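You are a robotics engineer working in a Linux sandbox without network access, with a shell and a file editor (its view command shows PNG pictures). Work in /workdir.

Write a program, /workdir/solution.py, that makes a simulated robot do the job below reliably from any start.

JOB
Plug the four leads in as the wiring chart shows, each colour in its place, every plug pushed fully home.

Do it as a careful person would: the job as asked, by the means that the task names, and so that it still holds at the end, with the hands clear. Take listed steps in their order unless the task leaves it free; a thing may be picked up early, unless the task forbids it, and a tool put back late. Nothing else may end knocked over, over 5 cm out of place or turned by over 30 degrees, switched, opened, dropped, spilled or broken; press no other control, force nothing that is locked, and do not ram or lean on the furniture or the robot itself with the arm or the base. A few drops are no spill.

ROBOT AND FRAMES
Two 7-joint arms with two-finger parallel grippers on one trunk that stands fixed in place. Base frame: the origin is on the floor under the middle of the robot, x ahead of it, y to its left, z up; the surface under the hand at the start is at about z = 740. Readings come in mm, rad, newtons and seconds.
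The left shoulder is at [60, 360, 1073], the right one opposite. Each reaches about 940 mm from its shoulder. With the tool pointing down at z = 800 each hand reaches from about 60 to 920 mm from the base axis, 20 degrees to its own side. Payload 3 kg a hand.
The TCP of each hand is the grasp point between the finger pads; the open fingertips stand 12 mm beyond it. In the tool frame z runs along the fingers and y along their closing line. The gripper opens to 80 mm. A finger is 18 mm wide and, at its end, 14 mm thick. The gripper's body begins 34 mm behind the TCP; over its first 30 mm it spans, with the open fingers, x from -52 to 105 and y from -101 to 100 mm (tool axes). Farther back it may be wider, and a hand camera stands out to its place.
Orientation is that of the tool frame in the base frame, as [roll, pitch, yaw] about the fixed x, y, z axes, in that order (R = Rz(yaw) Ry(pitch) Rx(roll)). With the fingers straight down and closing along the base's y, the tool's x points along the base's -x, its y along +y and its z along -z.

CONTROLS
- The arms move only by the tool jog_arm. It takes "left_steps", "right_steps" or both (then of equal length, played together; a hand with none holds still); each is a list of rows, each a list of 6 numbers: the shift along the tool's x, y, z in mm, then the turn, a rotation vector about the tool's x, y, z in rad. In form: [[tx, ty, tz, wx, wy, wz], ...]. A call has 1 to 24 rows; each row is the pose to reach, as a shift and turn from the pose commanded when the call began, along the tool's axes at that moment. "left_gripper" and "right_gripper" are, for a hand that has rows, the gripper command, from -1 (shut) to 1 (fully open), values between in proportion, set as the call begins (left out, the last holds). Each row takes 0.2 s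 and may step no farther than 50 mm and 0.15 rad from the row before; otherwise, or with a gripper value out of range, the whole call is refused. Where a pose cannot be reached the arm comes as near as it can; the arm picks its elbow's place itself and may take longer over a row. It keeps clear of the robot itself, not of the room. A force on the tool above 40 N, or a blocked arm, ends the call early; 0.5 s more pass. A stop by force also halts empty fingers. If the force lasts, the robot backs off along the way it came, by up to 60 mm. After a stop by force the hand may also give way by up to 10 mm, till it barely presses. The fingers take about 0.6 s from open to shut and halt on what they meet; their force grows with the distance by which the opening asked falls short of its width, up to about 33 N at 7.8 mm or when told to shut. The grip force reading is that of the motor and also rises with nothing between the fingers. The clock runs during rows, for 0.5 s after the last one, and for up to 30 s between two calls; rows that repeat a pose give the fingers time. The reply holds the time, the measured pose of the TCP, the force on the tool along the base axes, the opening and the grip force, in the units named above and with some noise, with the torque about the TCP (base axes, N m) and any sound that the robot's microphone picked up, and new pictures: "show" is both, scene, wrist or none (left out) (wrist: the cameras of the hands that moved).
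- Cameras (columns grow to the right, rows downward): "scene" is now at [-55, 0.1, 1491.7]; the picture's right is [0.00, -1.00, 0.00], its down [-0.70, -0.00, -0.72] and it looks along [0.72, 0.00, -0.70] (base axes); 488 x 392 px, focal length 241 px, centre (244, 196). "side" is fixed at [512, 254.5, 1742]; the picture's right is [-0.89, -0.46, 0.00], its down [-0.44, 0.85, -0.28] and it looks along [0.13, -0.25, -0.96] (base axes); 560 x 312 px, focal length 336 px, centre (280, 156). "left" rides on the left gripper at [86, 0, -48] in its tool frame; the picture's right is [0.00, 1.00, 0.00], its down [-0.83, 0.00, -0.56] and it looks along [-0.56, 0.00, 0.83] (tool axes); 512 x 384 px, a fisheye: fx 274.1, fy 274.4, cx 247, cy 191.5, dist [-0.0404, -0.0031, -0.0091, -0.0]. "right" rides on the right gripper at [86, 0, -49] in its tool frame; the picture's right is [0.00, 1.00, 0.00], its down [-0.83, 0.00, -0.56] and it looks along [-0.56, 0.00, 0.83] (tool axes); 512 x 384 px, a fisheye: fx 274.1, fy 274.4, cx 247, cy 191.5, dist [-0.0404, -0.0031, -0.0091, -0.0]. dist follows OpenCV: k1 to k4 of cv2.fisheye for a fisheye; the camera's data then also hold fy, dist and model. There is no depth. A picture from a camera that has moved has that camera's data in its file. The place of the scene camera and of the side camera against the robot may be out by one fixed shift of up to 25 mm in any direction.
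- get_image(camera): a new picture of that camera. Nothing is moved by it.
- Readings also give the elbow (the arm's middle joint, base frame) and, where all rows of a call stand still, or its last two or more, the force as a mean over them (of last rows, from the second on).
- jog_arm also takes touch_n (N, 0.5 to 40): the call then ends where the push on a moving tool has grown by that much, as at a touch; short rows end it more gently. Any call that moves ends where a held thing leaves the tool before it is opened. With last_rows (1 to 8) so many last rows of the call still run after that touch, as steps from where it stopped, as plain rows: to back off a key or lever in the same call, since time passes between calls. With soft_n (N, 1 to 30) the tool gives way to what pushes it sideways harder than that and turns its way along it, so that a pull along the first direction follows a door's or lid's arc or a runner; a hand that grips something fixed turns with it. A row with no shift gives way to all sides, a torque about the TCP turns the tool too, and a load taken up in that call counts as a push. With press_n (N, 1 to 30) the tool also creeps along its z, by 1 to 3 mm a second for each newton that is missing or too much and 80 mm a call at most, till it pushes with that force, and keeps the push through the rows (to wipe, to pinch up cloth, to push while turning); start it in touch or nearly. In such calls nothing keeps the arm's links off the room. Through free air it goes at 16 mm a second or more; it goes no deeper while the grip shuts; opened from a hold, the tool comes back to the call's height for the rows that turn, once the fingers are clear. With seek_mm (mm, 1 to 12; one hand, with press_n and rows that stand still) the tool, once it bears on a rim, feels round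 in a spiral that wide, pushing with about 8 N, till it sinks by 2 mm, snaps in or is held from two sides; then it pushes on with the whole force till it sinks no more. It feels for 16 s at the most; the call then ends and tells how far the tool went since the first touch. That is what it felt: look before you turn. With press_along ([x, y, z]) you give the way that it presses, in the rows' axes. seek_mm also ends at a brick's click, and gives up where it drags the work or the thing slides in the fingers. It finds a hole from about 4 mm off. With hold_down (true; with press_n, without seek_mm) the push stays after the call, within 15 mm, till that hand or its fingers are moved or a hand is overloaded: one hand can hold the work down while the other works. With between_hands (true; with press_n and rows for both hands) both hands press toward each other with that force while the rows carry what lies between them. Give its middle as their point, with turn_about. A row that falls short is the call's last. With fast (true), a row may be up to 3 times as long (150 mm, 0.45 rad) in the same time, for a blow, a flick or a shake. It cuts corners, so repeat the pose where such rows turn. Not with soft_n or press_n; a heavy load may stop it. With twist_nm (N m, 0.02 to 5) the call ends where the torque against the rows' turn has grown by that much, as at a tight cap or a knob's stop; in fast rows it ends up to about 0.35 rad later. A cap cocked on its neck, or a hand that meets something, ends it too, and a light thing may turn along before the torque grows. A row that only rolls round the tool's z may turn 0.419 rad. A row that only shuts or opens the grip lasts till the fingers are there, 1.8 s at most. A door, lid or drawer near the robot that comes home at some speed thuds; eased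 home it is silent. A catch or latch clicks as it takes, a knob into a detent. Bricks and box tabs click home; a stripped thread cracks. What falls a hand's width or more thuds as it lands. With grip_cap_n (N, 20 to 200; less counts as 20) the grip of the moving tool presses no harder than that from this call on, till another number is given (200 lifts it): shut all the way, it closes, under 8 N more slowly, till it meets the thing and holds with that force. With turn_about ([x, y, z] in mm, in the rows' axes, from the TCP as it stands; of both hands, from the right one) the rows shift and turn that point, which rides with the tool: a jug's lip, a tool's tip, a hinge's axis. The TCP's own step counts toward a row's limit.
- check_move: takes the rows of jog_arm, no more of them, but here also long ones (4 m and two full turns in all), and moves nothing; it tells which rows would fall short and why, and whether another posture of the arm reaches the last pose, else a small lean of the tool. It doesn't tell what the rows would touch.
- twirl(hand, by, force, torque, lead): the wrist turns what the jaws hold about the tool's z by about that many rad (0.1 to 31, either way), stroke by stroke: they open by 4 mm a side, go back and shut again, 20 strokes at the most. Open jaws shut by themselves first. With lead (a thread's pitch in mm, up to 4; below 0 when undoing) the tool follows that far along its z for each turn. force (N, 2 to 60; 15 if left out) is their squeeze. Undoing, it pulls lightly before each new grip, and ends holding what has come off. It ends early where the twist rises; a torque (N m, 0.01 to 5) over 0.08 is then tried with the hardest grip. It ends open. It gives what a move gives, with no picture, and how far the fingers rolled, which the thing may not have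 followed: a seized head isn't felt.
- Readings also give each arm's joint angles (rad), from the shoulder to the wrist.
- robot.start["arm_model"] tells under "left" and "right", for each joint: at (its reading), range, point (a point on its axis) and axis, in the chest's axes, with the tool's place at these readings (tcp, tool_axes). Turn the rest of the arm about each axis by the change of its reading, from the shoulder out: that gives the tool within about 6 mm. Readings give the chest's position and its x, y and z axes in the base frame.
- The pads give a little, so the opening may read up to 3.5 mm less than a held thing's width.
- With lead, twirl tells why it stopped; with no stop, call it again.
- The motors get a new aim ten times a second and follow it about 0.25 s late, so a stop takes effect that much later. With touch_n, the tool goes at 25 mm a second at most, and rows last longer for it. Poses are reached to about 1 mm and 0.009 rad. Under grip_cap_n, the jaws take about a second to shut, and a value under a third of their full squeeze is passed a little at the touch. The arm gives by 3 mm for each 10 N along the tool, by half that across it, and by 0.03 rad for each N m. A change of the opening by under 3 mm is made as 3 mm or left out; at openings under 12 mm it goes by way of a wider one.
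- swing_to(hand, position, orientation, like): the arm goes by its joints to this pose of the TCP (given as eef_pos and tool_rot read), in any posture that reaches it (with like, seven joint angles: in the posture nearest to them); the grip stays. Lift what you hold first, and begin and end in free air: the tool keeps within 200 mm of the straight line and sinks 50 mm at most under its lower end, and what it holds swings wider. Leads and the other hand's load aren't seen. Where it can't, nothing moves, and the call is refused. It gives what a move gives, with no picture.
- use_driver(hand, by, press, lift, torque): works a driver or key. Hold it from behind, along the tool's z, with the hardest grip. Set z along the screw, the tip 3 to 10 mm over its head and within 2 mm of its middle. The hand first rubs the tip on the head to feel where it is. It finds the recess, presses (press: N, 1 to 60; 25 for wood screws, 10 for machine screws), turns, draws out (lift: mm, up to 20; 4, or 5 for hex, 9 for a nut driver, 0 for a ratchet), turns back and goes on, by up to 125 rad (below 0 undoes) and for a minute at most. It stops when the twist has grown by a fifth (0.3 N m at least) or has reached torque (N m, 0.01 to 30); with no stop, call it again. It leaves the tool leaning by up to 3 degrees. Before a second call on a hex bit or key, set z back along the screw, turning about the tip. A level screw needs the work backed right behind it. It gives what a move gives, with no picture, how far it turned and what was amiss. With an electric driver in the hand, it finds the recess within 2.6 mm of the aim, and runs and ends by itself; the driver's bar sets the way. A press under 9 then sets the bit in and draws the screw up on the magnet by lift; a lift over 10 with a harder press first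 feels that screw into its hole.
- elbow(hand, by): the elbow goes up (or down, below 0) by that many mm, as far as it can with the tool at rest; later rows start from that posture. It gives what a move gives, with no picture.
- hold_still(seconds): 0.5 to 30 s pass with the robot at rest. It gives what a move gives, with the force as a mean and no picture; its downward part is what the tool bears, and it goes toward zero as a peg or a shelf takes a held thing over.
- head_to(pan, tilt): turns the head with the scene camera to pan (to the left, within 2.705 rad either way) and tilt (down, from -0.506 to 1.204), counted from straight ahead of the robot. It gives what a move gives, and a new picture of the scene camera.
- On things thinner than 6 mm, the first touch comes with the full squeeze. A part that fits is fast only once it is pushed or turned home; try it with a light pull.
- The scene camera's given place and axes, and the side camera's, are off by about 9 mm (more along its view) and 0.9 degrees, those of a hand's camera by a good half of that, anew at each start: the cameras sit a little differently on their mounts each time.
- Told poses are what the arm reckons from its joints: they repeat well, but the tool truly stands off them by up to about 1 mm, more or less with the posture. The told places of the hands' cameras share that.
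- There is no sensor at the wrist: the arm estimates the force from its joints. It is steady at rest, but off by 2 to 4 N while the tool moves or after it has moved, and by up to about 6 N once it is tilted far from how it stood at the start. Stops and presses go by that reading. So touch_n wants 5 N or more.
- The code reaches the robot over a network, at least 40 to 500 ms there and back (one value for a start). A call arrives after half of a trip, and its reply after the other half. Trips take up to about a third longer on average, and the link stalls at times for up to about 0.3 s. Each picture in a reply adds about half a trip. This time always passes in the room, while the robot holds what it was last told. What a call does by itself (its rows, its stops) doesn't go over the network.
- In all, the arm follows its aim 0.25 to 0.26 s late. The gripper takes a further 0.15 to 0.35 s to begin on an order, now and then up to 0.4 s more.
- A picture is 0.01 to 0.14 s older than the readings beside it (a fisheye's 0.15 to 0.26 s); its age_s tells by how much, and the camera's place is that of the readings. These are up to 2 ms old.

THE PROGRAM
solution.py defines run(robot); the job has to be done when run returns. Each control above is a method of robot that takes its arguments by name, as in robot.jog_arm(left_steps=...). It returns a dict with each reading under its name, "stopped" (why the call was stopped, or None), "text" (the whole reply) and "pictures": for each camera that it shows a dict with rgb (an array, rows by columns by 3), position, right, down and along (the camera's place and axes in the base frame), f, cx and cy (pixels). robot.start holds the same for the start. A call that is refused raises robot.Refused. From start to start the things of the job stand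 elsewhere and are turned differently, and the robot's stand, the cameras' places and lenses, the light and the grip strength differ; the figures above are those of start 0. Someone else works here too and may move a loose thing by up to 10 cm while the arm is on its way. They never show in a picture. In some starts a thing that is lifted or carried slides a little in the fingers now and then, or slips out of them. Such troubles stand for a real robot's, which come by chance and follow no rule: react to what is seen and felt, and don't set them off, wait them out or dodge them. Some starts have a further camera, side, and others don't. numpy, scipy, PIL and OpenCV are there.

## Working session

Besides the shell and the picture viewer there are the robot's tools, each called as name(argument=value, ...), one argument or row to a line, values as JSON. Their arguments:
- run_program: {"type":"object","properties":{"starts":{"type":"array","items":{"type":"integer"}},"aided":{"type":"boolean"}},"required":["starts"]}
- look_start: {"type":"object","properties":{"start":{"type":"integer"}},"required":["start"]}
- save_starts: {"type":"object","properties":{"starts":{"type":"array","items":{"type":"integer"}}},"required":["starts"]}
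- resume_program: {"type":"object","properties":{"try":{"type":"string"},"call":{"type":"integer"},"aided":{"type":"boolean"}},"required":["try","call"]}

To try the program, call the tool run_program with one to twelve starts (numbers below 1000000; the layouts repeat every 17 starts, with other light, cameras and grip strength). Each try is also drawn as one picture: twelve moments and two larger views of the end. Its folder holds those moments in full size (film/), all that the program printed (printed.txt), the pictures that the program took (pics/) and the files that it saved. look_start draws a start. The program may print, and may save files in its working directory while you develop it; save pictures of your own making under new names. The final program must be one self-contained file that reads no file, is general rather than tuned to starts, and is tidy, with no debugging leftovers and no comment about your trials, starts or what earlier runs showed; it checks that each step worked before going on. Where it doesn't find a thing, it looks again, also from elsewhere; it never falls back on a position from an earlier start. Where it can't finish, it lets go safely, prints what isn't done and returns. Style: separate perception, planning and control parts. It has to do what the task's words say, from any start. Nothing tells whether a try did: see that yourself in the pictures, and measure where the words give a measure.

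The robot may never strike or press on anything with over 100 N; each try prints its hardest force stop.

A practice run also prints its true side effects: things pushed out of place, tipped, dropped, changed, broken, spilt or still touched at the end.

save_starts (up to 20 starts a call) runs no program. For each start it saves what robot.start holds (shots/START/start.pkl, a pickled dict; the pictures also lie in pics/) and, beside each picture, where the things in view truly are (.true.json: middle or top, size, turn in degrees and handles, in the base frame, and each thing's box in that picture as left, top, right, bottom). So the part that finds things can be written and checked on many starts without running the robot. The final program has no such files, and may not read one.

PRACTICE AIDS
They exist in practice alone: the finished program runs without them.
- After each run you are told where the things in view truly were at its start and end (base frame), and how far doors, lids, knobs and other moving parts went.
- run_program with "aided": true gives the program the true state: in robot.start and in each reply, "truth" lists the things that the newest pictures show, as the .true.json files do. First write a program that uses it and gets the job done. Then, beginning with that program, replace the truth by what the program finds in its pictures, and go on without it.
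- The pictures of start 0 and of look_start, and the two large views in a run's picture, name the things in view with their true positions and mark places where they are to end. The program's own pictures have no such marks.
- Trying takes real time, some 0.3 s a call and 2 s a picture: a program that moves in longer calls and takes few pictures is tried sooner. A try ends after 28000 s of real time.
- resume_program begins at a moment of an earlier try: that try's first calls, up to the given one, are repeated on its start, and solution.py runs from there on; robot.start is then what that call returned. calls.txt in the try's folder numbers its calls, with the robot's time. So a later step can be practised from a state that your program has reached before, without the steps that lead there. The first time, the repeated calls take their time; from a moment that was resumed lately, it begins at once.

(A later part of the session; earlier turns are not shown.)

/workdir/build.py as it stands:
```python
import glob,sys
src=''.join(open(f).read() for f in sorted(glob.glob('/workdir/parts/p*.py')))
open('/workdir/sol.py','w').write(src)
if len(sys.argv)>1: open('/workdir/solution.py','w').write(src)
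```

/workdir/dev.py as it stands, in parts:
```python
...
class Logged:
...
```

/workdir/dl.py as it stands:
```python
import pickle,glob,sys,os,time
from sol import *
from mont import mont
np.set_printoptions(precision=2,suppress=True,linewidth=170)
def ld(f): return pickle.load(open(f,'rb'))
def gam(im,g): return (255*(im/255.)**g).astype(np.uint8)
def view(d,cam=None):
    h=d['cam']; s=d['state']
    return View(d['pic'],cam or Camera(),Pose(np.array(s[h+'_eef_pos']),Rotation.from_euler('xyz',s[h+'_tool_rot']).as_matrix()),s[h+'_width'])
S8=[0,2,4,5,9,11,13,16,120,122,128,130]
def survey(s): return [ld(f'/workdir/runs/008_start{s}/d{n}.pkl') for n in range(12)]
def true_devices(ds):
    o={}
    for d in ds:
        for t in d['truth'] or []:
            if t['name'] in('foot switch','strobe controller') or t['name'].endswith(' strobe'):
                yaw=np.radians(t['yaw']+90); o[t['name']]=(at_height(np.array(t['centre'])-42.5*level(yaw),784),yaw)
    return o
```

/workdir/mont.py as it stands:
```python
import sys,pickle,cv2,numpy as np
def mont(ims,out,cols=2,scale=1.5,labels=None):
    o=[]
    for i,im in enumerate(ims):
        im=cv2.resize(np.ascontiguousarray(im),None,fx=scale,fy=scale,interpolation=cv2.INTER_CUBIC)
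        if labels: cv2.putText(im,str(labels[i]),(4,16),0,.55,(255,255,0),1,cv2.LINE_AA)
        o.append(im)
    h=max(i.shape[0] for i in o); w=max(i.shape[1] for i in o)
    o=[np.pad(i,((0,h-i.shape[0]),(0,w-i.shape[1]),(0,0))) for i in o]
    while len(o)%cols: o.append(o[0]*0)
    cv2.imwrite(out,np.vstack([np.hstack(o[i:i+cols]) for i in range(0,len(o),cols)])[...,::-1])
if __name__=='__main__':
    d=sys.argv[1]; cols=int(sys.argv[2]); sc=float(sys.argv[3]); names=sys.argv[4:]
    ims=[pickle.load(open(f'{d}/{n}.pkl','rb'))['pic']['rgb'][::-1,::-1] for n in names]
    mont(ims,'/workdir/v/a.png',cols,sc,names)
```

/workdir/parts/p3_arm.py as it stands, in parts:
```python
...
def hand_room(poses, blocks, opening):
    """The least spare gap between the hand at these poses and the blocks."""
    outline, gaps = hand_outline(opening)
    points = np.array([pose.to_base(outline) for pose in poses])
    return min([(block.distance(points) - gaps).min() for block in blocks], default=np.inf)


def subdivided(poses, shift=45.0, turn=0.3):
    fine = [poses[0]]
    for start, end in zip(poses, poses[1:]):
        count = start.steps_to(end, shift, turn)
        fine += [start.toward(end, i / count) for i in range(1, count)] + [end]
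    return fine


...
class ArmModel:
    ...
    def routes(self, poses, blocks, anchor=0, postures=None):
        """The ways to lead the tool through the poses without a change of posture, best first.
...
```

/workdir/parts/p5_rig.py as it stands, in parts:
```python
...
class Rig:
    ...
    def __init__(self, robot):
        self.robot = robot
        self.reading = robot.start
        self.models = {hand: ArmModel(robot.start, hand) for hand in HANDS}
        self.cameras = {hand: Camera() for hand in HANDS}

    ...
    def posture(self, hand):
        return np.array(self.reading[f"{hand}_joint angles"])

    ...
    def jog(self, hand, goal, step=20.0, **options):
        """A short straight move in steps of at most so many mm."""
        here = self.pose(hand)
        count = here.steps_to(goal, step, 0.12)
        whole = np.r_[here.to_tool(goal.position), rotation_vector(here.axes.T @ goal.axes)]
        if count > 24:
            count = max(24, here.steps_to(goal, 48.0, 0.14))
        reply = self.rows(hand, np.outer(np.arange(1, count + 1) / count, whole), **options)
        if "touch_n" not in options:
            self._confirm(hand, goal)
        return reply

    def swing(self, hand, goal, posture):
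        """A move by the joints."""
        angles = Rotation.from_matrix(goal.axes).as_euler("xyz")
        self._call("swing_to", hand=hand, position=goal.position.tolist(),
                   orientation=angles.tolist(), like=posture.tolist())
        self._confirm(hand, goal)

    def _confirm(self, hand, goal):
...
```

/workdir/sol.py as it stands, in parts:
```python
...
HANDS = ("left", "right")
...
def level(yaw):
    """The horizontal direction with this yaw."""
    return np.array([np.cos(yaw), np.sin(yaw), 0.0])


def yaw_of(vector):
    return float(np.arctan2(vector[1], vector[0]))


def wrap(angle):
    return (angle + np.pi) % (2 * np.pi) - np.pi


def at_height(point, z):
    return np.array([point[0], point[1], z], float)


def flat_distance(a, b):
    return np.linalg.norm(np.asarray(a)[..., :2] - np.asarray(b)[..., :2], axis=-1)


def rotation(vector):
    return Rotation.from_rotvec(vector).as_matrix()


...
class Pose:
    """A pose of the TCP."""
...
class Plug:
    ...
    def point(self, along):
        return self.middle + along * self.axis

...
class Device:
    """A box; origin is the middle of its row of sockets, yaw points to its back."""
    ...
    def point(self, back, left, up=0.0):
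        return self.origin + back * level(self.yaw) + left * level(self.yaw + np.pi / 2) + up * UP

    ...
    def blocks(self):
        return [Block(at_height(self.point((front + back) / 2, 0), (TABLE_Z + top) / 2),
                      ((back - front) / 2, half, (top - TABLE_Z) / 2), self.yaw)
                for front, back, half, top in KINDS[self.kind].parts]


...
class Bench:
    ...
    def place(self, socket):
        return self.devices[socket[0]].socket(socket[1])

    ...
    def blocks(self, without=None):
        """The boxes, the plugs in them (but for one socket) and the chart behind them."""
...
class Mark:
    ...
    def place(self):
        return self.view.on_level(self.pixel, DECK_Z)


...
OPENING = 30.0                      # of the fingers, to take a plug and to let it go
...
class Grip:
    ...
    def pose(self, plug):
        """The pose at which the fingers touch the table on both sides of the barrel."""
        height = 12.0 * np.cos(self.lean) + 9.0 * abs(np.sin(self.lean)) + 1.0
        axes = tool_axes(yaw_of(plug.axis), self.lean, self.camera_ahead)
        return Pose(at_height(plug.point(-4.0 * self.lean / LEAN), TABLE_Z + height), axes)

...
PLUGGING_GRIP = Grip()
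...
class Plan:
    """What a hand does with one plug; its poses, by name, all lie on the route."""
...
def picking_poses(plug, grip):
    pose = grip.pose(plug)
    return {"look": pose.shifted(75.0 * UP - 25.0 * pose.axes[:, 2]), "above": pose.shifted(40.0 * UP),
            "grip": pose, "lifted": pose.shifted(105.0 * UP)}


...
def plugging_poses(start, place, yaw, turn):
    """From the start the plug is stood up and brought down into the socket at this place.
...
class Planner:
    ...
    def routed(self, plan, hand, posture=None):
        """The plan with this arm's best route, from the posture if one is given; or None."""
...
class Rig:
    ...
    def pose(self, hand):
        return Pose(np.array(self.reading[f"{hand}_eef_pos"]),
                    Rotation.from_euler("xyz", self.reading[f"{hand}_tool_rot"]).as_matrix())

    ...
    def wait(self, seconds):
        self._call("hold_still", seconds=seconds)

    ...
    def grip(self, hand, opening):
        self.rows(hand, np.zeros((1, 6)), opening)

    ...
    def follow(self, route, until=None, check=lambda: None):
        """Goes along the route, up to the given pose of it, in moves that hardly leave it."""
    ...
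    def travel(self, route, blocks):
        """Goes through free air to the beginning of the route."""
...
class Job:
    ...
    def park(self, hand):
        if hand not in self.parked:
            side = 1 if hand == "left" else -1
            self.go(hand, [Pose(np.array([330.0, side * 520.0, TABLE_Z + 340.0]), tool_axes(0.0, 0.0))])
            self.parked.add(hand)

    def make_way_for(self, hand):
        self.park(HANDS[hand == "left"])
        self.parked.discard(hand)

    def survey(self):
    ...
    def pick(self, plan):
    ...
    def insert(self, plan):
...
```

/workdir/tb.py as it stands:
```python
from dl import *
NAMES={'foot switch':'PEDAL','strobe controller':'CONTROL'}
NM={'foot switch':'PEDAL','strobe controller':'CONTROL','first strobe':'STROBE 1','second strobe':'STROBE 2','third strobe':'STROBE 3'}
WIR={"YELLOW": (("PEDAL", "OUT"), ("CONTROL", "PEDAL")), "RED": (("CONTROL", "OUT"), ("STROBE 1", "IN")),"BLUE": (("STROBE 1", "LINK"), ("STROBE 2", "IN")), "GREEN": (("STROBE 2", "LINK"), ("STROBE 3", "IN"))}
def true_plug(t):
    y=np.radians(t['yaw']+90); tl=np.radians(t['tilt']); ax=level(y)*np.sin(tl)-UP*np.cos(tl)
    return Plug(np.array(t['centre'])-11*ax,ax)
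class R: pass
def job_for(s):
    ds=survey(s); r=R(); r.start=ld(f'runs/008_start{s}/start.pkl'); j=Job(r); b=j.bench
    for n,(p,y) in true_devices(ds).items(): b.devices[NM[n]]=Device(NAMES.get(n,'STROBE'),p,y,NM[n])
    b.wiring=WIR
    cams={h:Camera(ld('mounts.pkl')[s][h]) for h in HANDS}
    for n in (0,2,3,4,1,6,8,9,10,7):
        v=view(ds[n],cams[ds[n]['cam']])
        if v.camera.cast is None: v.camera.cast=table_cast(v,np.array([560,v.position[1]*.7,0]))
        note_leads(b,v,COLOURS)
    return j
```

```bash
cd /workdir && cat > lg.py <<'E'
import sys,re
d,a=sys.argv[1],int(sys.argv[2]); b=int(sys.argv[3]) if len(sys.argv)>3 else 9999
for l in open(f'runs/{d}/log.txt'):
    m=re.match(r'\d+',l)
    if m and a<=int(m[0])<=b:
        if '-q' not in sys.argv: l=re.sub(r' q=\[.*?\]','',l)
        print(l.rstrip().replace('jog_arm','jog').replace('get_image','img')[:230])
E
cat > shw.py <<'E'
from dl import *
d=sys.argv[1]; ns=[int(a) for a in sys.argv[2:]]
ims=[];L=[]
for n in ns:
    p=ld(f'runs/{d}/d{n}.pkl'); ims.append(gam(p['pic']['rgb'],.7)[::-1,::-1]); L.append(f"d{n} c{p['call']}")
mont(ims,'v/a.png',4 if len(ns)>6 else 3,.8 if len(ns)>6 else 1,L)
E
python3 lg.py 009_start0 35; python3 lg.py 009_start5 52; python3 shw.py 009_start0 10 11 12 13 14 15 16 17 18 19 20 21
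```

```text
35 jog l t=63.5 p=[627.4, 98.3, 848.9] F=[0.3, -0.6, -1.9] w=30.0  {'left_gripper': -0.25}
36 jog l t=65.0 p=[645.9, 96.9, 795.3] F=[-0.8, 0.3, 1.5] w=30.0
37 jog l t=65.9 p=[646.7, 95.4, 764.6] F=[-1.2, 0.7, -0.6] w=30.0
38 jog l t=67.8 p=[646.2, 96.7, 757.1] F=[-0.6, -1.2, -1.2] w=30.0  {'touch_n': 6.0} ["stopped in row 7 (left hand): the force on the tool changed by as much as was asked; the commanded pose now lies on the row's line, as far alon
39 img left d11
40 jog l t=69.1 p=[646.1, 96.7, 757.1] F=[-0.4, -1.7, -1.3] w=13.0  {'left_gripper': -1.0}
41 img left d12
42 jog l t=70.2 p=[645.8, 96.3, 795.9] F=[-0.1, 1.7, -0.4] w=13.0
43 swing_to l t=71.3 p=[646.3, 96.2, 861.1] F=[-0.7, 0.9, -1.5] w=13.0 dq=0.01
44 swing_to l t=72.5 p=[627.5, 98.5, 982.2] F=[-0.1, 1.4, -2.7] w=13.0 dq=0.03
45 swing_to l t=73.8 p=[609.0, 99.9, 1104.8] F=[-0.2, 1.1, -3.0] w=13.0 dq=0.04
46 swing_to l t=75.7 p=[688.2, 289.4, 1104.6] F=[-0.9, 1.3, -2.7] w=13.0 dq=0.05
47 swing_to l t=77.3 p=[736.0, 403.5, 1105.1] F=[-0.3, 0.9, -1.8] w=13.0 dq=0.04
48 hold_still 79.4
49 img left d13
50 swing_to l t=80.5 p=[746.4, 397.8, 998.0] F=[-0.1, 0.2, -1.0] w=13.0 dq=0.06
51 swing_to l t=81.7 p=[774.9, 380.7, 887.8] F=[0.9, 0.1, -3.0] w=12.8 dq=0.07
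52 swing_to l t=84.0 p=[779.0, 366.9, 891.3] F=[0.6, 1.5, -1.4] w=13.2 dq=0.07
53 swing_to l t=86.3 p=[782.5, 352.7, 894.8] F=[0.5, 1.6, -2.7] w=13.2 dq=0.06
54 swing_to l t=88.8 p=[787.8, 332.9, 879.8] F=[0.0, 0.6, -2.8] w=13.2 dq=0.15
55 swing_to l t=90.2 p=[790.8, 322.8, 872.0] F=[-0.2, -0.4, -1.8] w=13.2 dq=0.07
56 img left d14
57 swing_to l t=91.8 p=[865.6, 323.1, 862.2] F=[0.0, 0.3, -0.8] w=13.2 dq=0.06
58 img left d15
59 jog l t=92.7 p=[865.4, 323.0, 843.2] F=[-0.6, 1.7, -0.2] w=13.2
60 img left d16
61 jog l t=95.3 p=[865.9, 324.4, 828.5] F=[-0.4, 1.5, 4.7] w=13.2  {'touch_n': 12.0}
62 jog l t=98.1 p=[865.2, 324.2, 826.3] F=[-3.9, -0.1, 0.2] w=13.2  {'touch_n': 28.0} ["stopped in row 11 (left hand): the force on the tool changed by as much as was asked; the commanded pose now lies on the row's line, as far al
63 img left d17
64 jog l t=99.8 p=[865.1, 324.2, 826.3] F=[-1.3, 0.2, -2.7] w=30.4  {'left_gripper': -0.25}
65 jog l t=101.4 p=[815.5, 325.2, 873.1] F=[2.3, 1.4, -1.3] w=30.4
66 img left d18
67 swing_to l t=103.4 p=[801.7, 465.2, 888.6] F=[-0.8, -0.8, -0.1] w=30.4 dq=0.07
68 swing_to l t=105.2 p=[711.1, 438.0, 993.5] F=[0.2, 1.2, -0.2] w=30.4 dq=0.06
69 img left d19
52 swing_to l t=82.0 p=[637.8, 479.1, 887.9] F=[0.0, -0.6, -2.3] w=13.0 dq=0.04
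53 swing_to l t=84.2 p=[641.8, 464.2, 891.3] F=[-0.5, -0.8, -2.4] w=13.0 dq=0.07
54 swing_to l t=86.5 p=[646.0, 450.9, 894.9] F=[0.1, -1.2, -2.5] w=13.0 dq=0.05
55 swing_to l t=88.7 p=[649.6, 435.4, 883.4] F=[-0.2, -1.8, -1.9] w=13.0 dq=0.05
56 swing_to l t=90.6 p=[654.2, 421.4, 871.6] F=[1.0, 0.5, -1.5] w=13.0 dq=0.05
57 img left d14
58 swing_to l t=91.8 p=[729.0, 422.1, 862.0] F=[-0.4, -0.5, -1.4] w=13.0 dq=0.06
59 img left d15
60 jog l t=92.7 p=[728.2, 420.5, 843.2] F=[0.6, -0.3, -0.9] w=13.0
61 img left d16
62 jog l t=95.3 p=[729.4, 421.3, 826.1] F=[1.3, -0.3, 1.6] w=13.0  {'touch_n': 12.0}
63 jog l t=98.9 p=[728.4, 421.5, 806.3] F=[0.3, 0.4, 18.9] w=13.0  {'touch_n': 28.0} ['heard: snap']
64 img left d17
65 jog l t=100.5 p=[728.3, 421.5, 806.2] F=[0.9, -0.1, -1.1] w=30.0  {'left_gripper': -0.25}
66 jog l t=101.9 p=[679.7, 422.0, 846.2] F=[-0.6, 1.1, -0.9] w=30.0Traceback (most recent call last):
  File "/workdir/shw.py", line 5, in <module>
    p=ld(f'runs/{d}/d{n}.pkl'); ims.append(gam(p['pic']['rgb'],.7)[::-1,::-1]); L.append(f"d{n} c{p['call']}")
  File "/workdir/dl.py", line 5, in ld
    def ld(f): return pickle.load(open(f,'rb'))
                                  ~~~~^^^^^^^^
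FileNotFoundError: [Errno 2] No such file or directory: 'runs/009_start0/d20.pkl'
```

View /workdir/v/a.png

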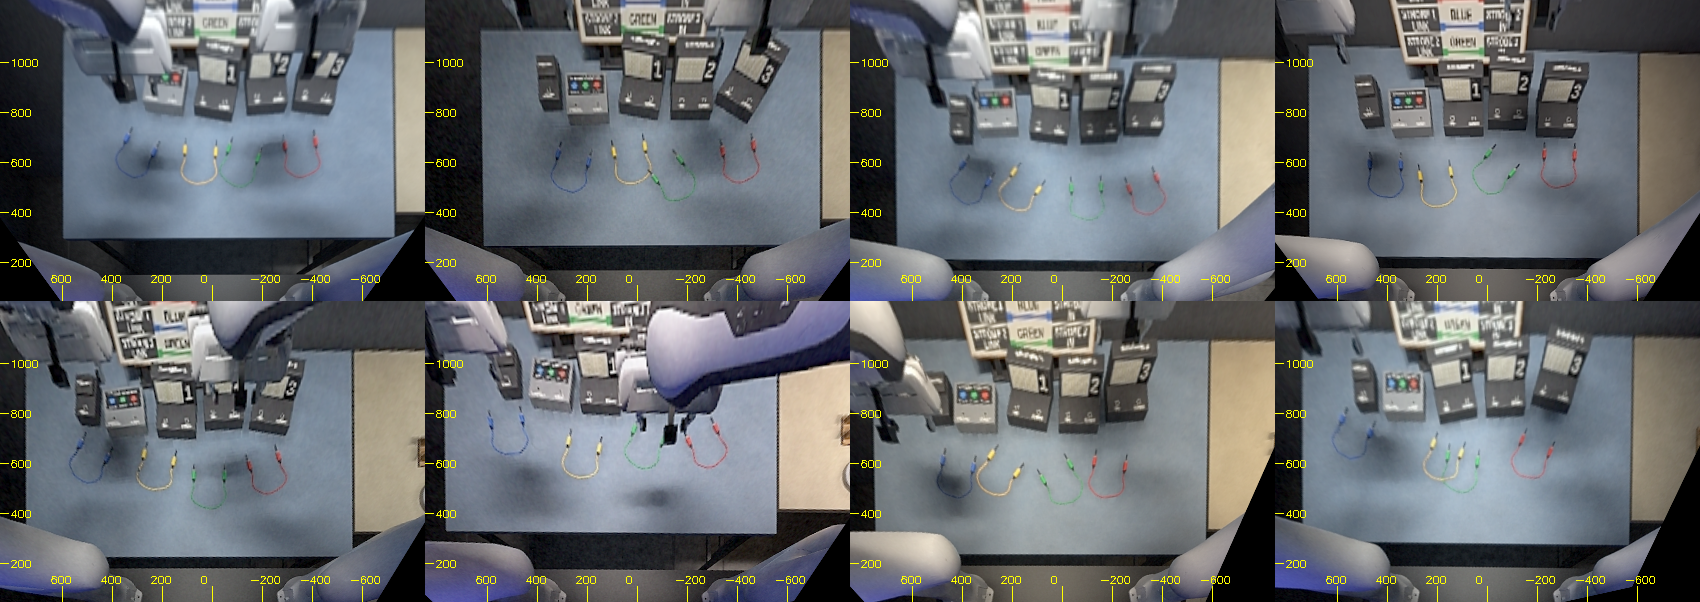

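View /workdir/runs/009_start0/film.png

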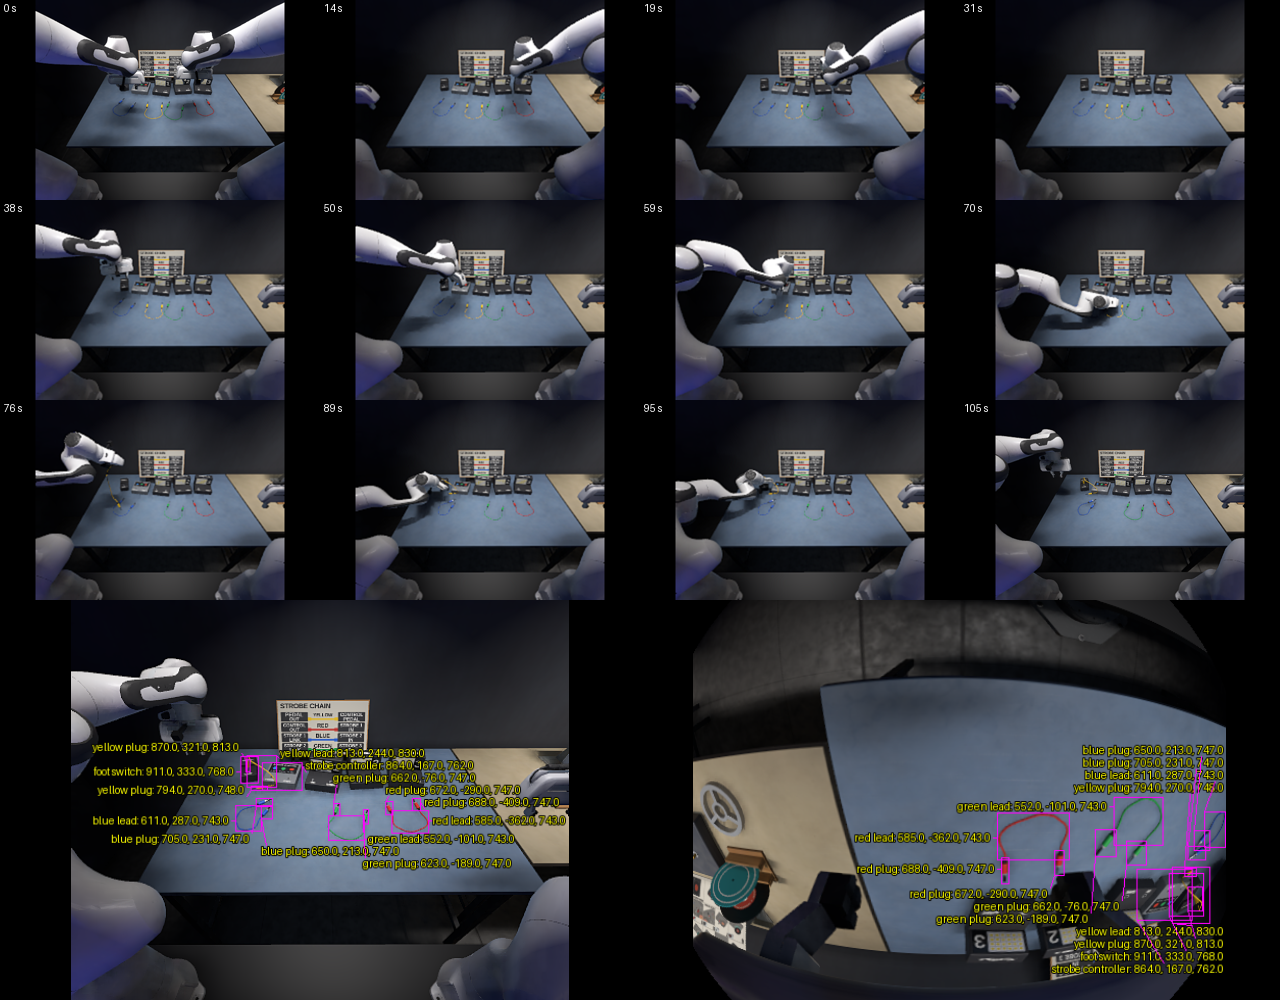

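```bash
cd /workdir && cat > tt.py <<'E'
from dl import *
d,c=sys.argv[1],sys.argv[2]; a=int(sys.argv[3]); b=int(sys.argv[4]) if len(sys.argv)>4 else 999
for n in range(a,b+1):
    try: p=ld(f'runs/{d}/d{n}.pkl')
    except: break
    print(f"d{n} c{p['call']}",np.round(p['state'][p['cam']+'_eef_pos']),[([int(v) for v in t['centre']],int(wrap(np.radians(t['yaw']+90))*57.3),t['tilt']) for t in p['truth'] or [] if t['name']==c+' plug'],[[[int(v) for v in k] for k in t['corners']] for t in p['truth'] or [] if t['name']==c+' lead'] if '-c' in sys.argv else '')
E
for s in 0 5 16; do python3 tt.py 009_start$s yellow 12 30 -c; done; python3 shw.py 009_start0 10 12 13 14 15 16 17 18 19
```

```text
d12 c41 [646.  97. 757.] [([658, 96, 747], -5, 90), ([649, -23, 747], -4, 90)] [[[622, 99, 747], [542, 100, 742], [540, -10, 742], [613, -20, 747]]]
d13 c49 [ 736.  403. 1105.] [([747, 396, 1096], -30, 91), ([691, 457, 807], 161, 6)] [[[716, 414, 1096], [690, 473, 898], [683, 463, 980], [711, 416, 1095]]]
d14 c56 [791. 323. 872.] [([797, 322, 857], -175, 6), ([798, 268, 748], -64, 82)] [[[804, 321, 907], [801, 323, 897], [779, 187, 793], [779, 187, 798]]]
d15 c58 [866. 323. 862.] [([872, 323, 847], -175, 6), ([795, 270, 748], -80, 82)] [[[881, 313, 904], [876, 323, 888], [792, 196, 779], [798, 192, 798]]]
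d16 c60 [865. 323. 843.] [([872, 322, 828], -175, 6), ([795, 270, 748], -80, 82)] [[[881, 314, 885], [876, 323, 868], [790, 194, 775], [797, 188, 799]]]
d17 c63 [865. 324. 826.] [([872, 324, 811], -175, 4), ([795, 269, 747], -89, 90)] [[[879, 316, 869], [875, 325, 852], [788, 189, 770], [793, 185, 789]]]
d18 c66 [816. 325. 873.] [([870, 321, 813], 123, 5), ([794, 270, 748], -61, 82)] [[[873, 317, 859], [871, 318, 849], [786, 189, 792], [786, 189, 792]]]
d19 c69 [711. 438. 994.] [([870, 321, 813], 123, 5), ([794, 270, 748], -61, 82)] [[[873, 317, 859], [871, 318, 849], [786, 189, 792], [786, 189, 792]]]
d12 c41 [534. 124. 754.] [([531, 245, 747], 9, 90), ([549, 125, 747], 9, 90)] [[[514, 120, 747], [495, 239, 747], [417, 222, 742], [440, 113, 742]]]
d13 c50 [ 598.  501. 1105.] [([582, 568, 818], 115, 17), ([612, 494, 1098], -30, 90)] [[[581, 512, 1098], [572, 566, 858], [536, 546, 977], [538, 525, 1067]]]
d14 c57 [654. 421. 872.] [([640, 450, 759], -173, 63), ([662, 422, 857], -179, 1)] [[[678, 352, 871], [662, 422, 893], [649, 419, 775], [676, 351, 845]]]
d15 c59 [729. 422. 862.] [([675, 430, 756], 175, 68), ([737, 422, 848], -177, 2)] [[[756, 361, 896], [739, 422, 884], [694, 402, 770], [739, 345, 820]]]
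d16 c61 [728. 420. 843.] [([676, 429, 753], 168, 73), ([737, 421, 829], -176, 2)] [[[757, 357, 878], [738, 421, 865], [695, 400, 764], [743, 341, 808]]]
d17 c64 [728. 422. 806.] [([676, 429, 752], 163, 75), ([737, 421, 792], -176, 1)] [[[757, 347, 852], [744, 423, 864], [695, 400, 762], [744, 340, 807]]]
d12 c41 [636. 214. 755.] [([651, 209, 747], -21, 90), ([614, 101, 747], -20, 90)] [[[617, 221, 747], [542, 247, 743], [512, 141, 745], [580, 113, 747]]]
d13 c48 [ 630.  437. 1105.] [([646, 440, 1097], 9, 90), ([520, 360, 827], -150, 18)] [[[611, 434, 1097], [611, 434, 1097], [522, 399, 905], [522, 371, 861]]]
d14 c54 [705. 464. 872.] [([712, 465, 856], -176, 1), ([663, 252, 748], -166, 81)] [[[713, 466, 897], [713, 466, 897], [675, 285, 754], [675, 285, 754]]]
d15 c56 [780. 464. 862.] [([787, 465, 846], -176, 1), ([675, 262, 748], -136, 81)] [[[788, 466, 887], [788, 466, 887], [689, 295, 754], [689, 295, 754]]]
d16 c58 [779. 465. 843.] [([787, 465, 827], -176, 1), ([674, 254, 748], -123, 82)] [[[787, 465, 873], [787, 466, 868], [684, 288, 754], [684, 288, 754]]]
d17 c61 [780. 464. 808.] [([788, 464, 792], -176, 1), ([674, 237, 748], -103, 88)] [[[788, 465, 838], [788, 466, 833], [681, 272, 749], [681, 272, 749]]]
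```

View /workdir/v/a.png

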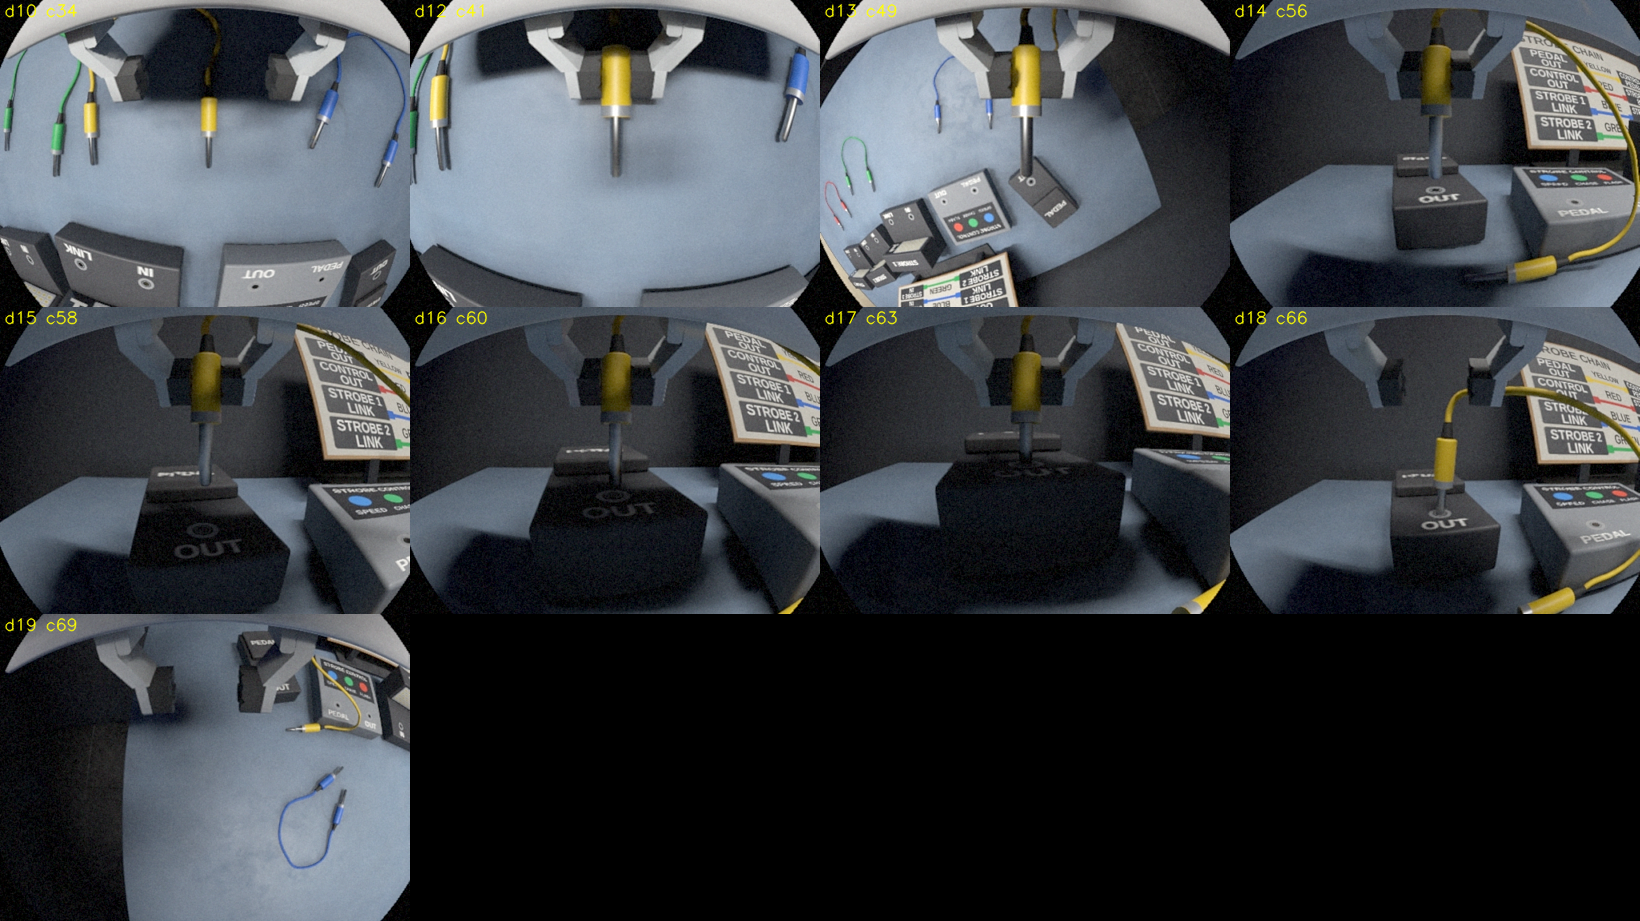

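```bash
cd /workdir
python3 lg.py 009_start16 59; grep -n "" runs/009_start5/calls.txt | sed -n '62,68p' | cut -c1-300
cat > ex.py <<'E'
"""truth-based experiment helpers"""
import sys
sys.path.insert(0,'/workdir')
from sol import *
from dev import Logged
from tb import NM,NAMES,WIR,true_plug
class Ex(Job):
    def __init__(s,robot):
        s.L=Logged(robot); super().__init__(s.L); s.bench.wiring=WIR
        s.park('right'); s.park('left'); s.truth()
    def truth(s):
        T=s.L.r.get_image(camera='scene')['truth']; b=s.bench; b.loose={c:[] for c in WIR}
        for t in T:
            if t['name'] in NM:
                y=np.radians(t['yaw']+90); b.devices[NM[t['name']]]=Device(NAMES.get(t['name'],'STROBE'),at_height(np.array(t['centre'])-42.5*level(y),784),y,NM[t['name']])
            if t['name'].endswith(' plug') and t['centre'][2]<760: b.loose[t['name'].split()[0].upper()].append(true_plug(t))
        return T
    def rep(s,tag,c,h,cams=('scene',)):
        T=[]
        for cam in cams:
            T=s.L.get_image(camera=cam)['truth']
            if sum(t['name']==c.lower()+' plug' for t in T)==2: break
        P=[true_plug(t) for t in T if t['name']==c.lower()+' plug']; tcp=s.rig.pose(h).position
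        P.sort(key=lambda p:np.linalg.norm(p.middle-tcp))
        print(tag,'t',s.L.last['time'],'tcp',tcp.round(),*[f"| {(p.middle-tcp).round()} yaw {np.degrees(yaw_of(p.axis)):.0f} tilt {np.degrees(np.arccos(-p.axis[2])):.0f}" for p in P])
E
cat > solution.py <<'E'
import sys
sys.path.insert(0,'/workdir')
from ex import *
def run(robot):
    j=Ex(robot); b=j.bench; rig=j.rig; c='YELLOW'; h='left'; so=WIR[c][0]
    plug=max(b.loose[c],key=lambda p:p.middle[1]); place=b.place(so); G=PLUGGING_GRIP; yaw=-0.2
    P=picking_poses(plug,G)
    P['raised']=Pose(at_height(plug.point(-40),1100),G.pose(plug).axes)
    E=plugging_poses(P['raised'],place,yaw,-1)
    way=level(0.5); spot=place-290*way
    P['half']=Pose(P['raised'].position,E['halfway'].axes); P['up']=Pose(P['raised'].position,E['seat'].axes)
    P['carried']=Pose(at_height(spot-50*level(yaw),1070),E['seat'].axes)
    P['landed']=Pose(at_height(spot-50*level(yaw),1005),E['seat'].axes)
    P['mid']=Pose(at_height(spot+70*way,930),E['seat'].axes)
    P['low']=Pose(at_height(spot+170*way,875),E['seat'].axes)
    P['hover']=E['hover']; P['seat']=E['seat']
    plan=j.planner.routed(Plan(c,plug,G,P,so,spot),h)
    j.make_way_for(h); rig.travel(plan.route,b.blocks()); rig.grip(h,OPENING); j.pick(plan)
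    for n in ('raised','up','carried','landed','mid','low','hover'):
        rig.follow(plan.route,P[n]); j.rep(n,c,h)
        if n in('raised','up','carried'):
            for i in range(4): rig.wait(.7); j.rep('  ',c,h)
    print('spot',spot,'place',place)
    try: j.insert(plan)
    except Setback as e: print(e)
    j.park(h); j.rep('end',c,h); print([(p.middle-place,np.degrees(yaw_of(p.axis))) for p in (j.truth() and b.loose[c])])
E
```

```text
59 jog l t=111.3 p=[779.3, 464.2, 827.6] F=[2.1, -1.3, 4.3] w=12.9  {'touch_n': 12.0}
60 jog l t=115.2 p=[779.7, 463.7, 808.0] F=[0.9, 0.7, 23.8] w=12.9  {'touch_n': 28.0} ['heard: snap']
61 img left d17
62 jog l t=118.0 p=[779.7, 463.8, 808.0] F=[1.9, 2.6, 1.1] w=30.0  {'left_gripper': -0.25}
63 jog l t=120.5 p=[730.1, 464.8, 844.8] F=[2.3, 1.5, 0.0] w=30.0
62:62 95.3 s jog_arm
63:63 98.9 s jog_arm
64:64 98.9 s get_image
65:65 100.5 s jog_arm
66:66 101.9 s jog_arm
```

run_program(
  starts=[0,5],
  aided=true,
)

```text
start 0: the program crashed; ended at 12 s after 5 calls; force stops 0; side effects: none; picture: runs/010_start0/film.png
truly, at the start (base frame, mm): yellow lead middle [558.0, 45.0, 743.0]; yellow plug middle [658.0, 97.0, 747.0], turned -94.0 degrees; yellow plug middle [649.0, -23.0, 747.0], turned -94.0 degrees; red lead middle [585.0, -362.0, 743.0]; red plug middle [672.0, -290.0, 747.0], turned -82.0 degrees; red plug middle [688.0, -409.0, 747.0], turned -82.0 degrees; blue lead middle [593.0, 311.0, 743.0]; blue plug middle [706.0, 320.0, 747.0], turned -117.0 degrees; blue plug middle [651.0, 214.0, 747.0], turned -117.0 degrees; green lead middle [552.0, -101.0, 743.0]; green plug middle [662.0, -76.0, 747.0], turned -109.0 degrees; green plug middle [623.0, -189.0, 747.0], turned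 -109.0 degrees; second strobe middle [859.0, -212.0, 799.0], turned -86.0 degrees; first strobe middle [841.0, -26.0, 799.0], turned -101.0 degrees; strobe controller middle [864.0, 167.0, 762.0], turned -98.0 degrees; third strobe middle [861.0, -399.0, 799.0], turned -98.0 degrees
truly, at the end (base frame, mm): yellow lead middle [558.0, 45.0, 743.0]; yellow plug middle [658.0, 97.0, 747.0], turned -94.0 degrees; yellow plug middle [649.0, -23.0, 747.0], turned -94.0 degrees; red lead middle [585.0, -362.0, 743.0]; red plug middle [672.0, -290.0, 747.0], turned -82.0 degrees; red plug middle [688.0, -409.0, 747.0], turned -82.0 degrees; blue lead middle [593.0, 311.0, 743.0]; blue plug middle [706.0, 320.0, 747.0], turned -117.0 degrees; blue plug middle [651.0, 214.0, 747.0], turned -117.0 degrees; green lead middle [552.0, -101.0, 743.0]; green plug middle [662.0, -76.0, 747.0], turned -109.0 degrees; green plug middle [623.0, -189.0, 747.0], turned -109.0 degrees
Traceback (most recent call last):
  File "solution.py", line 6, in run
    plug=max(b.loose[c],key=lambda p:p.middle[1]); place=b.place(so); G=PLUGGING_GRIP; yaw=-0.2
                                                         ~~~~~~~^^^^
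  File "/workdir/sol.py", line 187, in place
    return self.devices[socket[0]].socket(socket[1])
           ~~~~~~~~~~~~^^^^^^^^^^^
KeyError: 'PEDAL'

start 5: the program crashed; ended at 11 s after 5 calls; force stops 0; side effects: none; picture: runs/010_start5/film.png
truly, at the start (base frame, mm): yellow lead middle [445.0, 171.0, 743.0]; yellow plug middle [531.0, 245.0, 747.0], turned -81.0 degrees; yellow plug middle [549.0, 126.0, 747.0], turned -81.0 degrees; red lead middle [526.0, -301.0, 743.0]; red plug middle [623.0, -243.0, 747.0], turned -91.0 degrees; red plug middle [620.0, -363.0, 747.0], turned -91.0 degrees; blue lead middle [479.0, 380.0, 743.0]; blue plug middle [575.0, 439.0, 747.0], turned -91.0 degrees; blue plug middle [574.0, 319.0, 747.0], turned -91.0 degrees; green lead middle [508.0, -14.0, 743.0]; green plug middle [621.0, -28.0, 747.0], turned -129.0 degrees; green plug middle [545.0, -121.0, 747.0], turned -129.0 degrees; second strobe middle [778.0, -96.0, 799.0], turned -91.0 degrees; third strobe middle [752.0, -283.0, 799.0], turned -91.0 degrees; first strobe middle [751.0, 72.0, 799.0], turned -89.0 degrees; strobe controller middle [744.0, 272.0, 762.0], turned -85.0 degrees
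truly, at the end (base frame, mm): yellow lead middle [445.0, 171.0, 743.0]; yellow plug middle [531.0, 245.0, 747.0], turned -81.0 degrees; yellow plug middle [549.0, 126.0, 747.0], turned -81.0 degrees; red lead middle [526.0, -301.0, 743.0]; red plug middle [623.0, -243.0, 747.0], turned -91.0 degrees; red plug middle [620.0, -363.0, 747.0], turned -91.0 degrees; blue lead middle [479.0, 380.0, 743.0]; blue plug middle [575.0, 439.0, 747.0], turned -91.0 degrees; blue plug middle [574.0, 319.0, 747.0], turned -91.0 degrees; green lead middle [508.0, -14.0, 743.0]; green plug middle [621.0, -28.0, 747.0], turned -129.0 degrees; green plug middle [545.0, -121.0, 747.0], turned -129.0 degrees
Traceback (most recent call last):
  File "solution.py", line 6, in run
    plug=max(b.loose[c],key=lambda p:p.middle[1]); place=b.place(so); G=PLUGGING_GRIP; yaw=-0.2
                                                         ~~~~~~~^^^^
  File "/workdir/sol.py", line 187, in place
    return self.devices[socket[0]].socket(socket[1])
           ~~~~~~~~~~~~^^^^^^^^^^^
KeyError: 'PEDAL'
```

```bash
cd /workdir && python3 - <<'E'
s=open('ex.py').read()
s=s.replace("s.park('right'); s.park('left'); s.truth()","""s.park('right'); s.park('left'); s.truth()
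        from dl import S8,survey,true_devices
        for k in S8:
            T=true_devices(survey(k))
            if flat_distance(T['first strobe'][0],s.bench.devices['STROBE 1'].origin)<3:
                for n,(p,y) in T.items(): s.bench.devices[NM[n]]=Device(NAMES.get(n,'STROBE'),p,y,NM[n])
                break""")
open('ex.py','w').write(s)
s=open('dev.py').read().replace("l[:150]","l[:500]"); open('dev.py','w').write(s)
s=open('parts/p5_rig.py').read()
s=s.replace('''        self.cameras = {''','''        self.aims = {hand: self.pose(hand) for hand in HANDS}       # the poses last commanded
        self.cameras = {''')
s=s.replace('''        here = self.pose(hand)
        count''','''        here = self.aims[hand]
        count''')
s=s.replace('''        if "touch_n" not in options:''','''        self.aims[hand] = self.pose(hand) if reply["stopped"] else goal
        if "touch_n" not in options:''')
s=s.replace('''like=posture.tolist())
''','''like=posture.tolist())
        self.aims[hand] = self.pose(hand) if self.reading["stopped"] else goal
''')
open('parts/p5_rig.py','w').write(s)
E
python3 build.py
```

```text
(no output)
```

run_program(
  starts=[0,5],
  aided=true,
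)

```text
start 0: the program crashed; ended at 12 s after 5 calls; force stops 0; side effects: none; picture: runs/011_start0/film.png
truly, at the start (base frame, mm): yellow lead middle [558.0, 45.0, 743.0]; yellow plug middle [658.0, 97.0, 747.0], turned -94.0 degrees; yellow plug middle [649.0, -23.0, 747.0], turned -94.0 degrees; red lead middle [585.0, -362.0, 743.0]; red plug middle [672.0, -290.0, 747.0], turned -82.0 degrees; red plug middle [688.0, -409.0, 747.0], turned -82.0 degrees; blue lead middle [593.0, 311.0, 743.0]; blue plug middle [706.0, 320.0, 747.0], turned -117.0 degrees; blue plug middle [651.0, 214.0, 747.0], turned -117.0 degrees; green lead middle [552.0, -101.0, 743.0]; green plug middle [662.0, -76.0, 747.0], turned -109.0 degrees; green plug middle [623.0, -189.0, 747.0], turned -109.0 degrees; second strobe middle [859.0, -212.0, 799.0], turned -86.0 degrees; first strobe middle [841.0, -26.0, 799.0], turned -101.0 degrees; strobe controller middle [864.0, 167.0, 762.0], turned -98.0 degrees; third strobe middle [861.0, -399.0, 799.0], turned -98.0 degrees
truly, at the end (base frame, mm): yellow lead middle [558.0, 45.0, 743.0]; yellow plug middle [658.0, 97.0, 747.0], turned -94.0 degrees; yellow plug middle [649.0, -23.0, 747.0], turned -94.0 degrees; red lead middle [585.0, -362.0, 743.0]; red plug middle [672.0, -290.0, 747.0], turned -82.0 degrees; red plug middle [688.0, -409.0, 747.0], turned -82.0 degrees; blue lead middle [593.0, 311.0, 743.0]; blue plug middle [706.0, 320.0, 747.0], turned -117.0 degrees; blue plug middle [651.0, 214.0, 747.0], turned -117.0 degrees; green lead middle [552.0, -101.0, 743.0]; green plug middle [662.0, -76.0, 747.0], turned -109.0 degrees; green plug middle [623.0, -189.0, 747.0], turned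 -109.0 degrees
Traceback (most recent call last):
  File "solution.py", line 5, in run
    j=Ex(robot); b=j.bench; rig=j.rig; c='YELLOW'; h='left'; so=WIR[c][0]
  File "/workdir/ex.py", line 14, in __init__
    if flat_distance(T['first strobe'][0],s.bench.devices['STROBE 1'].origin)<3:
                                          ~~~~~~~~~~~~~~~^^^^^^^^^^^^
KeyError: 'STROBE 1'

start 5: the program crashed; ended at 11 s after 5 calls; force stops 0; side effects: none; picture: runs/011_start5/film.png
truly, at the start (base frame, mm): yellow lead middle [445.0, 171.0, 743.0]; yellow plug middle [531.0, 245.0, 747.0], turned -81.0 degrees; yellow plug middle [549.0, 126.0, 747.0], turned -81.0 degrees; red lead middle [526.0, -301.0, 743.0]; red plug middle [623.0, -243.0, 747.0], turned -91.0 degrees; red plug middle [620.0, -363.0, 747.0], turned -91.0 degrees; blue lead middle [479.0, 380.0, 743.0]; blue plug middle [575.0, 439.0, 747.0], turned -91.0 degrees; blue plug middle [574.0, 319.0, 747.0], turned -91.0 degrees; green lead middle [508.0, -14.0, 743.0]; green plug middle [621.0, -28.0, 747.0], turned -129.0 degrees; green plug middle [545.0, -121.0, 747.0], turned -129.0 degrees; second strobe middle [778.0, -96.0, 799.0], turned -91.0 degrees; third strobe middle [752.0, -283.0, 799.0], turned -91.0 degrees; first strobe middle [751.0, 72.0, 799.0], turned -89.0 degrees; strobe controller middle [744.0, 272.0, 762.0], turned -85.0 degrees
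truly, at the end (base frame, mm): yellow lead middle [445.0, 171.0, 743.0]; yellow plug middle [531.0, 245.0, 747.0], turned -81.0 degrees; yellow plug middle [549.0, 126.0, 747.0], turned -81.0 degrees; red lead middle [526.0, -301.0, 743.0]; red plug middle [623.0, -243.0, 747.0], turned -91.0 degrees; red plug middle [620.0, -363.0, 747.0], turned -91.0 degrees; blue lead middle [479.0, 380.0, 743.0]; blue plug middle [575.0, 439.0, 747.0], turned -91.0 degrees; blue plug middle [574.0, 319.0, 747.0], turned -91.0 degrees; green lead middle [508.0, -14.0, 743.0]; green plug middle [621.0, -28.0, 747.0], turned -129.0 degrees; green plug middle [545.0, -121.0, 747.0], turned -129.0 degrees
Traceback (most recent call last):
  File "solution.py", line 5, in run
    j=Ex(robot); b=j.bench; rig=j.rig; c='YELLOW'; h='left'; so=WIR[c][0]
  File "/workdir/ex.py", line 14, in __init__
    if flat_distance(T['first strobe'][0],s.bench.devices['STROBE 1'].origin)<3:
                                          ~~~~~~~~~~~~~~~^^^^^^^^^^^^
KeyError: 'STROBE 1'
```

```bash
cd /workdir && python3 - <<'E'
s=open('ex.py').read()
s=s.replace("if flat_distance(T['first strobe'][0],s.bench.devices['STROBE 1'].origin)<3:","if flat_distance(T[t0['name']][0],np.array(t0['centre'])-42.5*level(np.radians(t0['yaw']+90)))<3:")
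s=s.replace("        for k in S8:","        t0=next(t for t in robot.start['truth'] if t['name'] in NM)\n        for k in S8:")
open('ex.py','w').write(s)
E
cat > mock.py <<'E'
"""kinematic stand-in for the robot: catches plain errors before a real run"""
from dl import *
class Mock:
    class Refused(Exception): pass
    def __init__(s,k):
        s.start=ld(f'/workdir/runs/008_start{k}/start.pkl'); s.r=dict(s.start); s.r['stopped']=None; s.r['text']=''; s.ds=survey(k)
        s.T=list({(t['name'],tuple(t['centre'])):t for d in s.ds for t in d['truth']}.values())
    def get_image(s,camera): return {'pictures':{camera:s.ds[0]['pic']},'truth':s.T}
    def swing_to(s,hand,position,orientation,like):
        s.r[hand+'_eef_pos']=position; s.r[hand+'_tool_rot']=orientation; s.r[hand+'_joint angles']=like; return dict(s.r)
    def hold_still(s,seconds): return dict(s.r)
    def jog_arm(s,**k):
        for h in HANDS:
            if h+'_steps' in k:
                row=np.array(k[h+'_steps'][-1]); R=Rotation.from_euler('xyz',s.r[h+'_tool_rot']).as_matrix()
                s.r[h+'_eef_pos']=list(s.r[h+'_eef_pos']+R@row[:3]); s.r[h+'_tool_rot']=list(Rotation.from_matrix(R@rotation(row[3:])).as_euler('xyz'))
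                if h+'_gripper' in k: s.r[h+'_width']=max(13,40*(k[h+'_gripper']+1))
        return dict(s.r)
if __name__=='__main__':
    import runpy; os.makedirs('/tmp/mock',exist_ok=True); os.chdir('/tmp/mock')
    for k in sys.argv[1:]: runpy.run_path('/workdir/solution.py')['run'](Mock(int(k)))
E
python3 mock.py 0 5 2>&1 | tail -5 | cut -c1-200
```

```text
                           ~~~~~~~~~~~~~~~~~~~~~~~~~~~~~~~~~~~~~~~~~~~~~^^^^^^^^^^^^^^
  File "/workdir/solution.py", line 18, in run
    j.make_way_for(h); rig.travel(plan.route,b.blocks()); rig.grip(h,OPENING); j.pick(plan)
                                  ^^^^^^^^^^
AttributeError: 'NoneType' object has no attribute 'route'
```

```bash
cd /workdir && cat >> ex.py <<'E'
    def why(s,P,h):
        K=list(P); B=s.bench.blocks()
        print('room',{k:round(r) for a,k in zip(K,K[1:]) if (r:=hand_room(subdivided([P[a],P[k]],25,.2),B,OPENING))<3})
        for i in range(2,len(K)+1):
            if not s.rig.models[h].routes([P[k] for k in K[:i]],B,1): print('fails at',K[i-1],P[K[i-1]].position,bool(s.rig.models[h].routes([P[K[i-1]]],B))); break
E
sed -i 's/    j.make_way_for(h); rig.travel/    if plan is None: return j.why(P,h)\n&/' solution.py; python3 mock.py 0 5 2>&1 | tail -5 | cut -c1-200
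```

```text
spot [614.78 185.86 784.  ] place [869.28 324.89 784.  ]
end t 0.0 tcp [ 330.  520. 1080.] | [ 317. -422. -333.] yaw -4 tilt 90 | [ 308. -542. -333.] yaw -4 tilt 90
[(array([-222.25, -227.12,  -37.  ]), np.float64(-4.0)), (array([-231.25, -347.12,  -37.  ]), np.float64(-4.0))]
room {}
fails at carried [ 433.31  292.72 1070.  ] True
```

```bash
cd /workdir && sed -i 's/way=level(0.5); spot=place-290\*way/way=level(0.8); spot=place-290*way/; s/yaw=-0.2/yaw=-0.35/' solution.py; python3 mock.py 0 5 16 2>&1 | grep -E "^(spot|room|fails)"
```

```text
spot [667.24 116.86 784.  ] place [869.28 324.89 784.  ]
spot [534.77 213.79 784.  ] place [736.82 421.82 784.  ]
spot [585.51 255.74 784.  ] place [787.56 463.78 784.  ]
```

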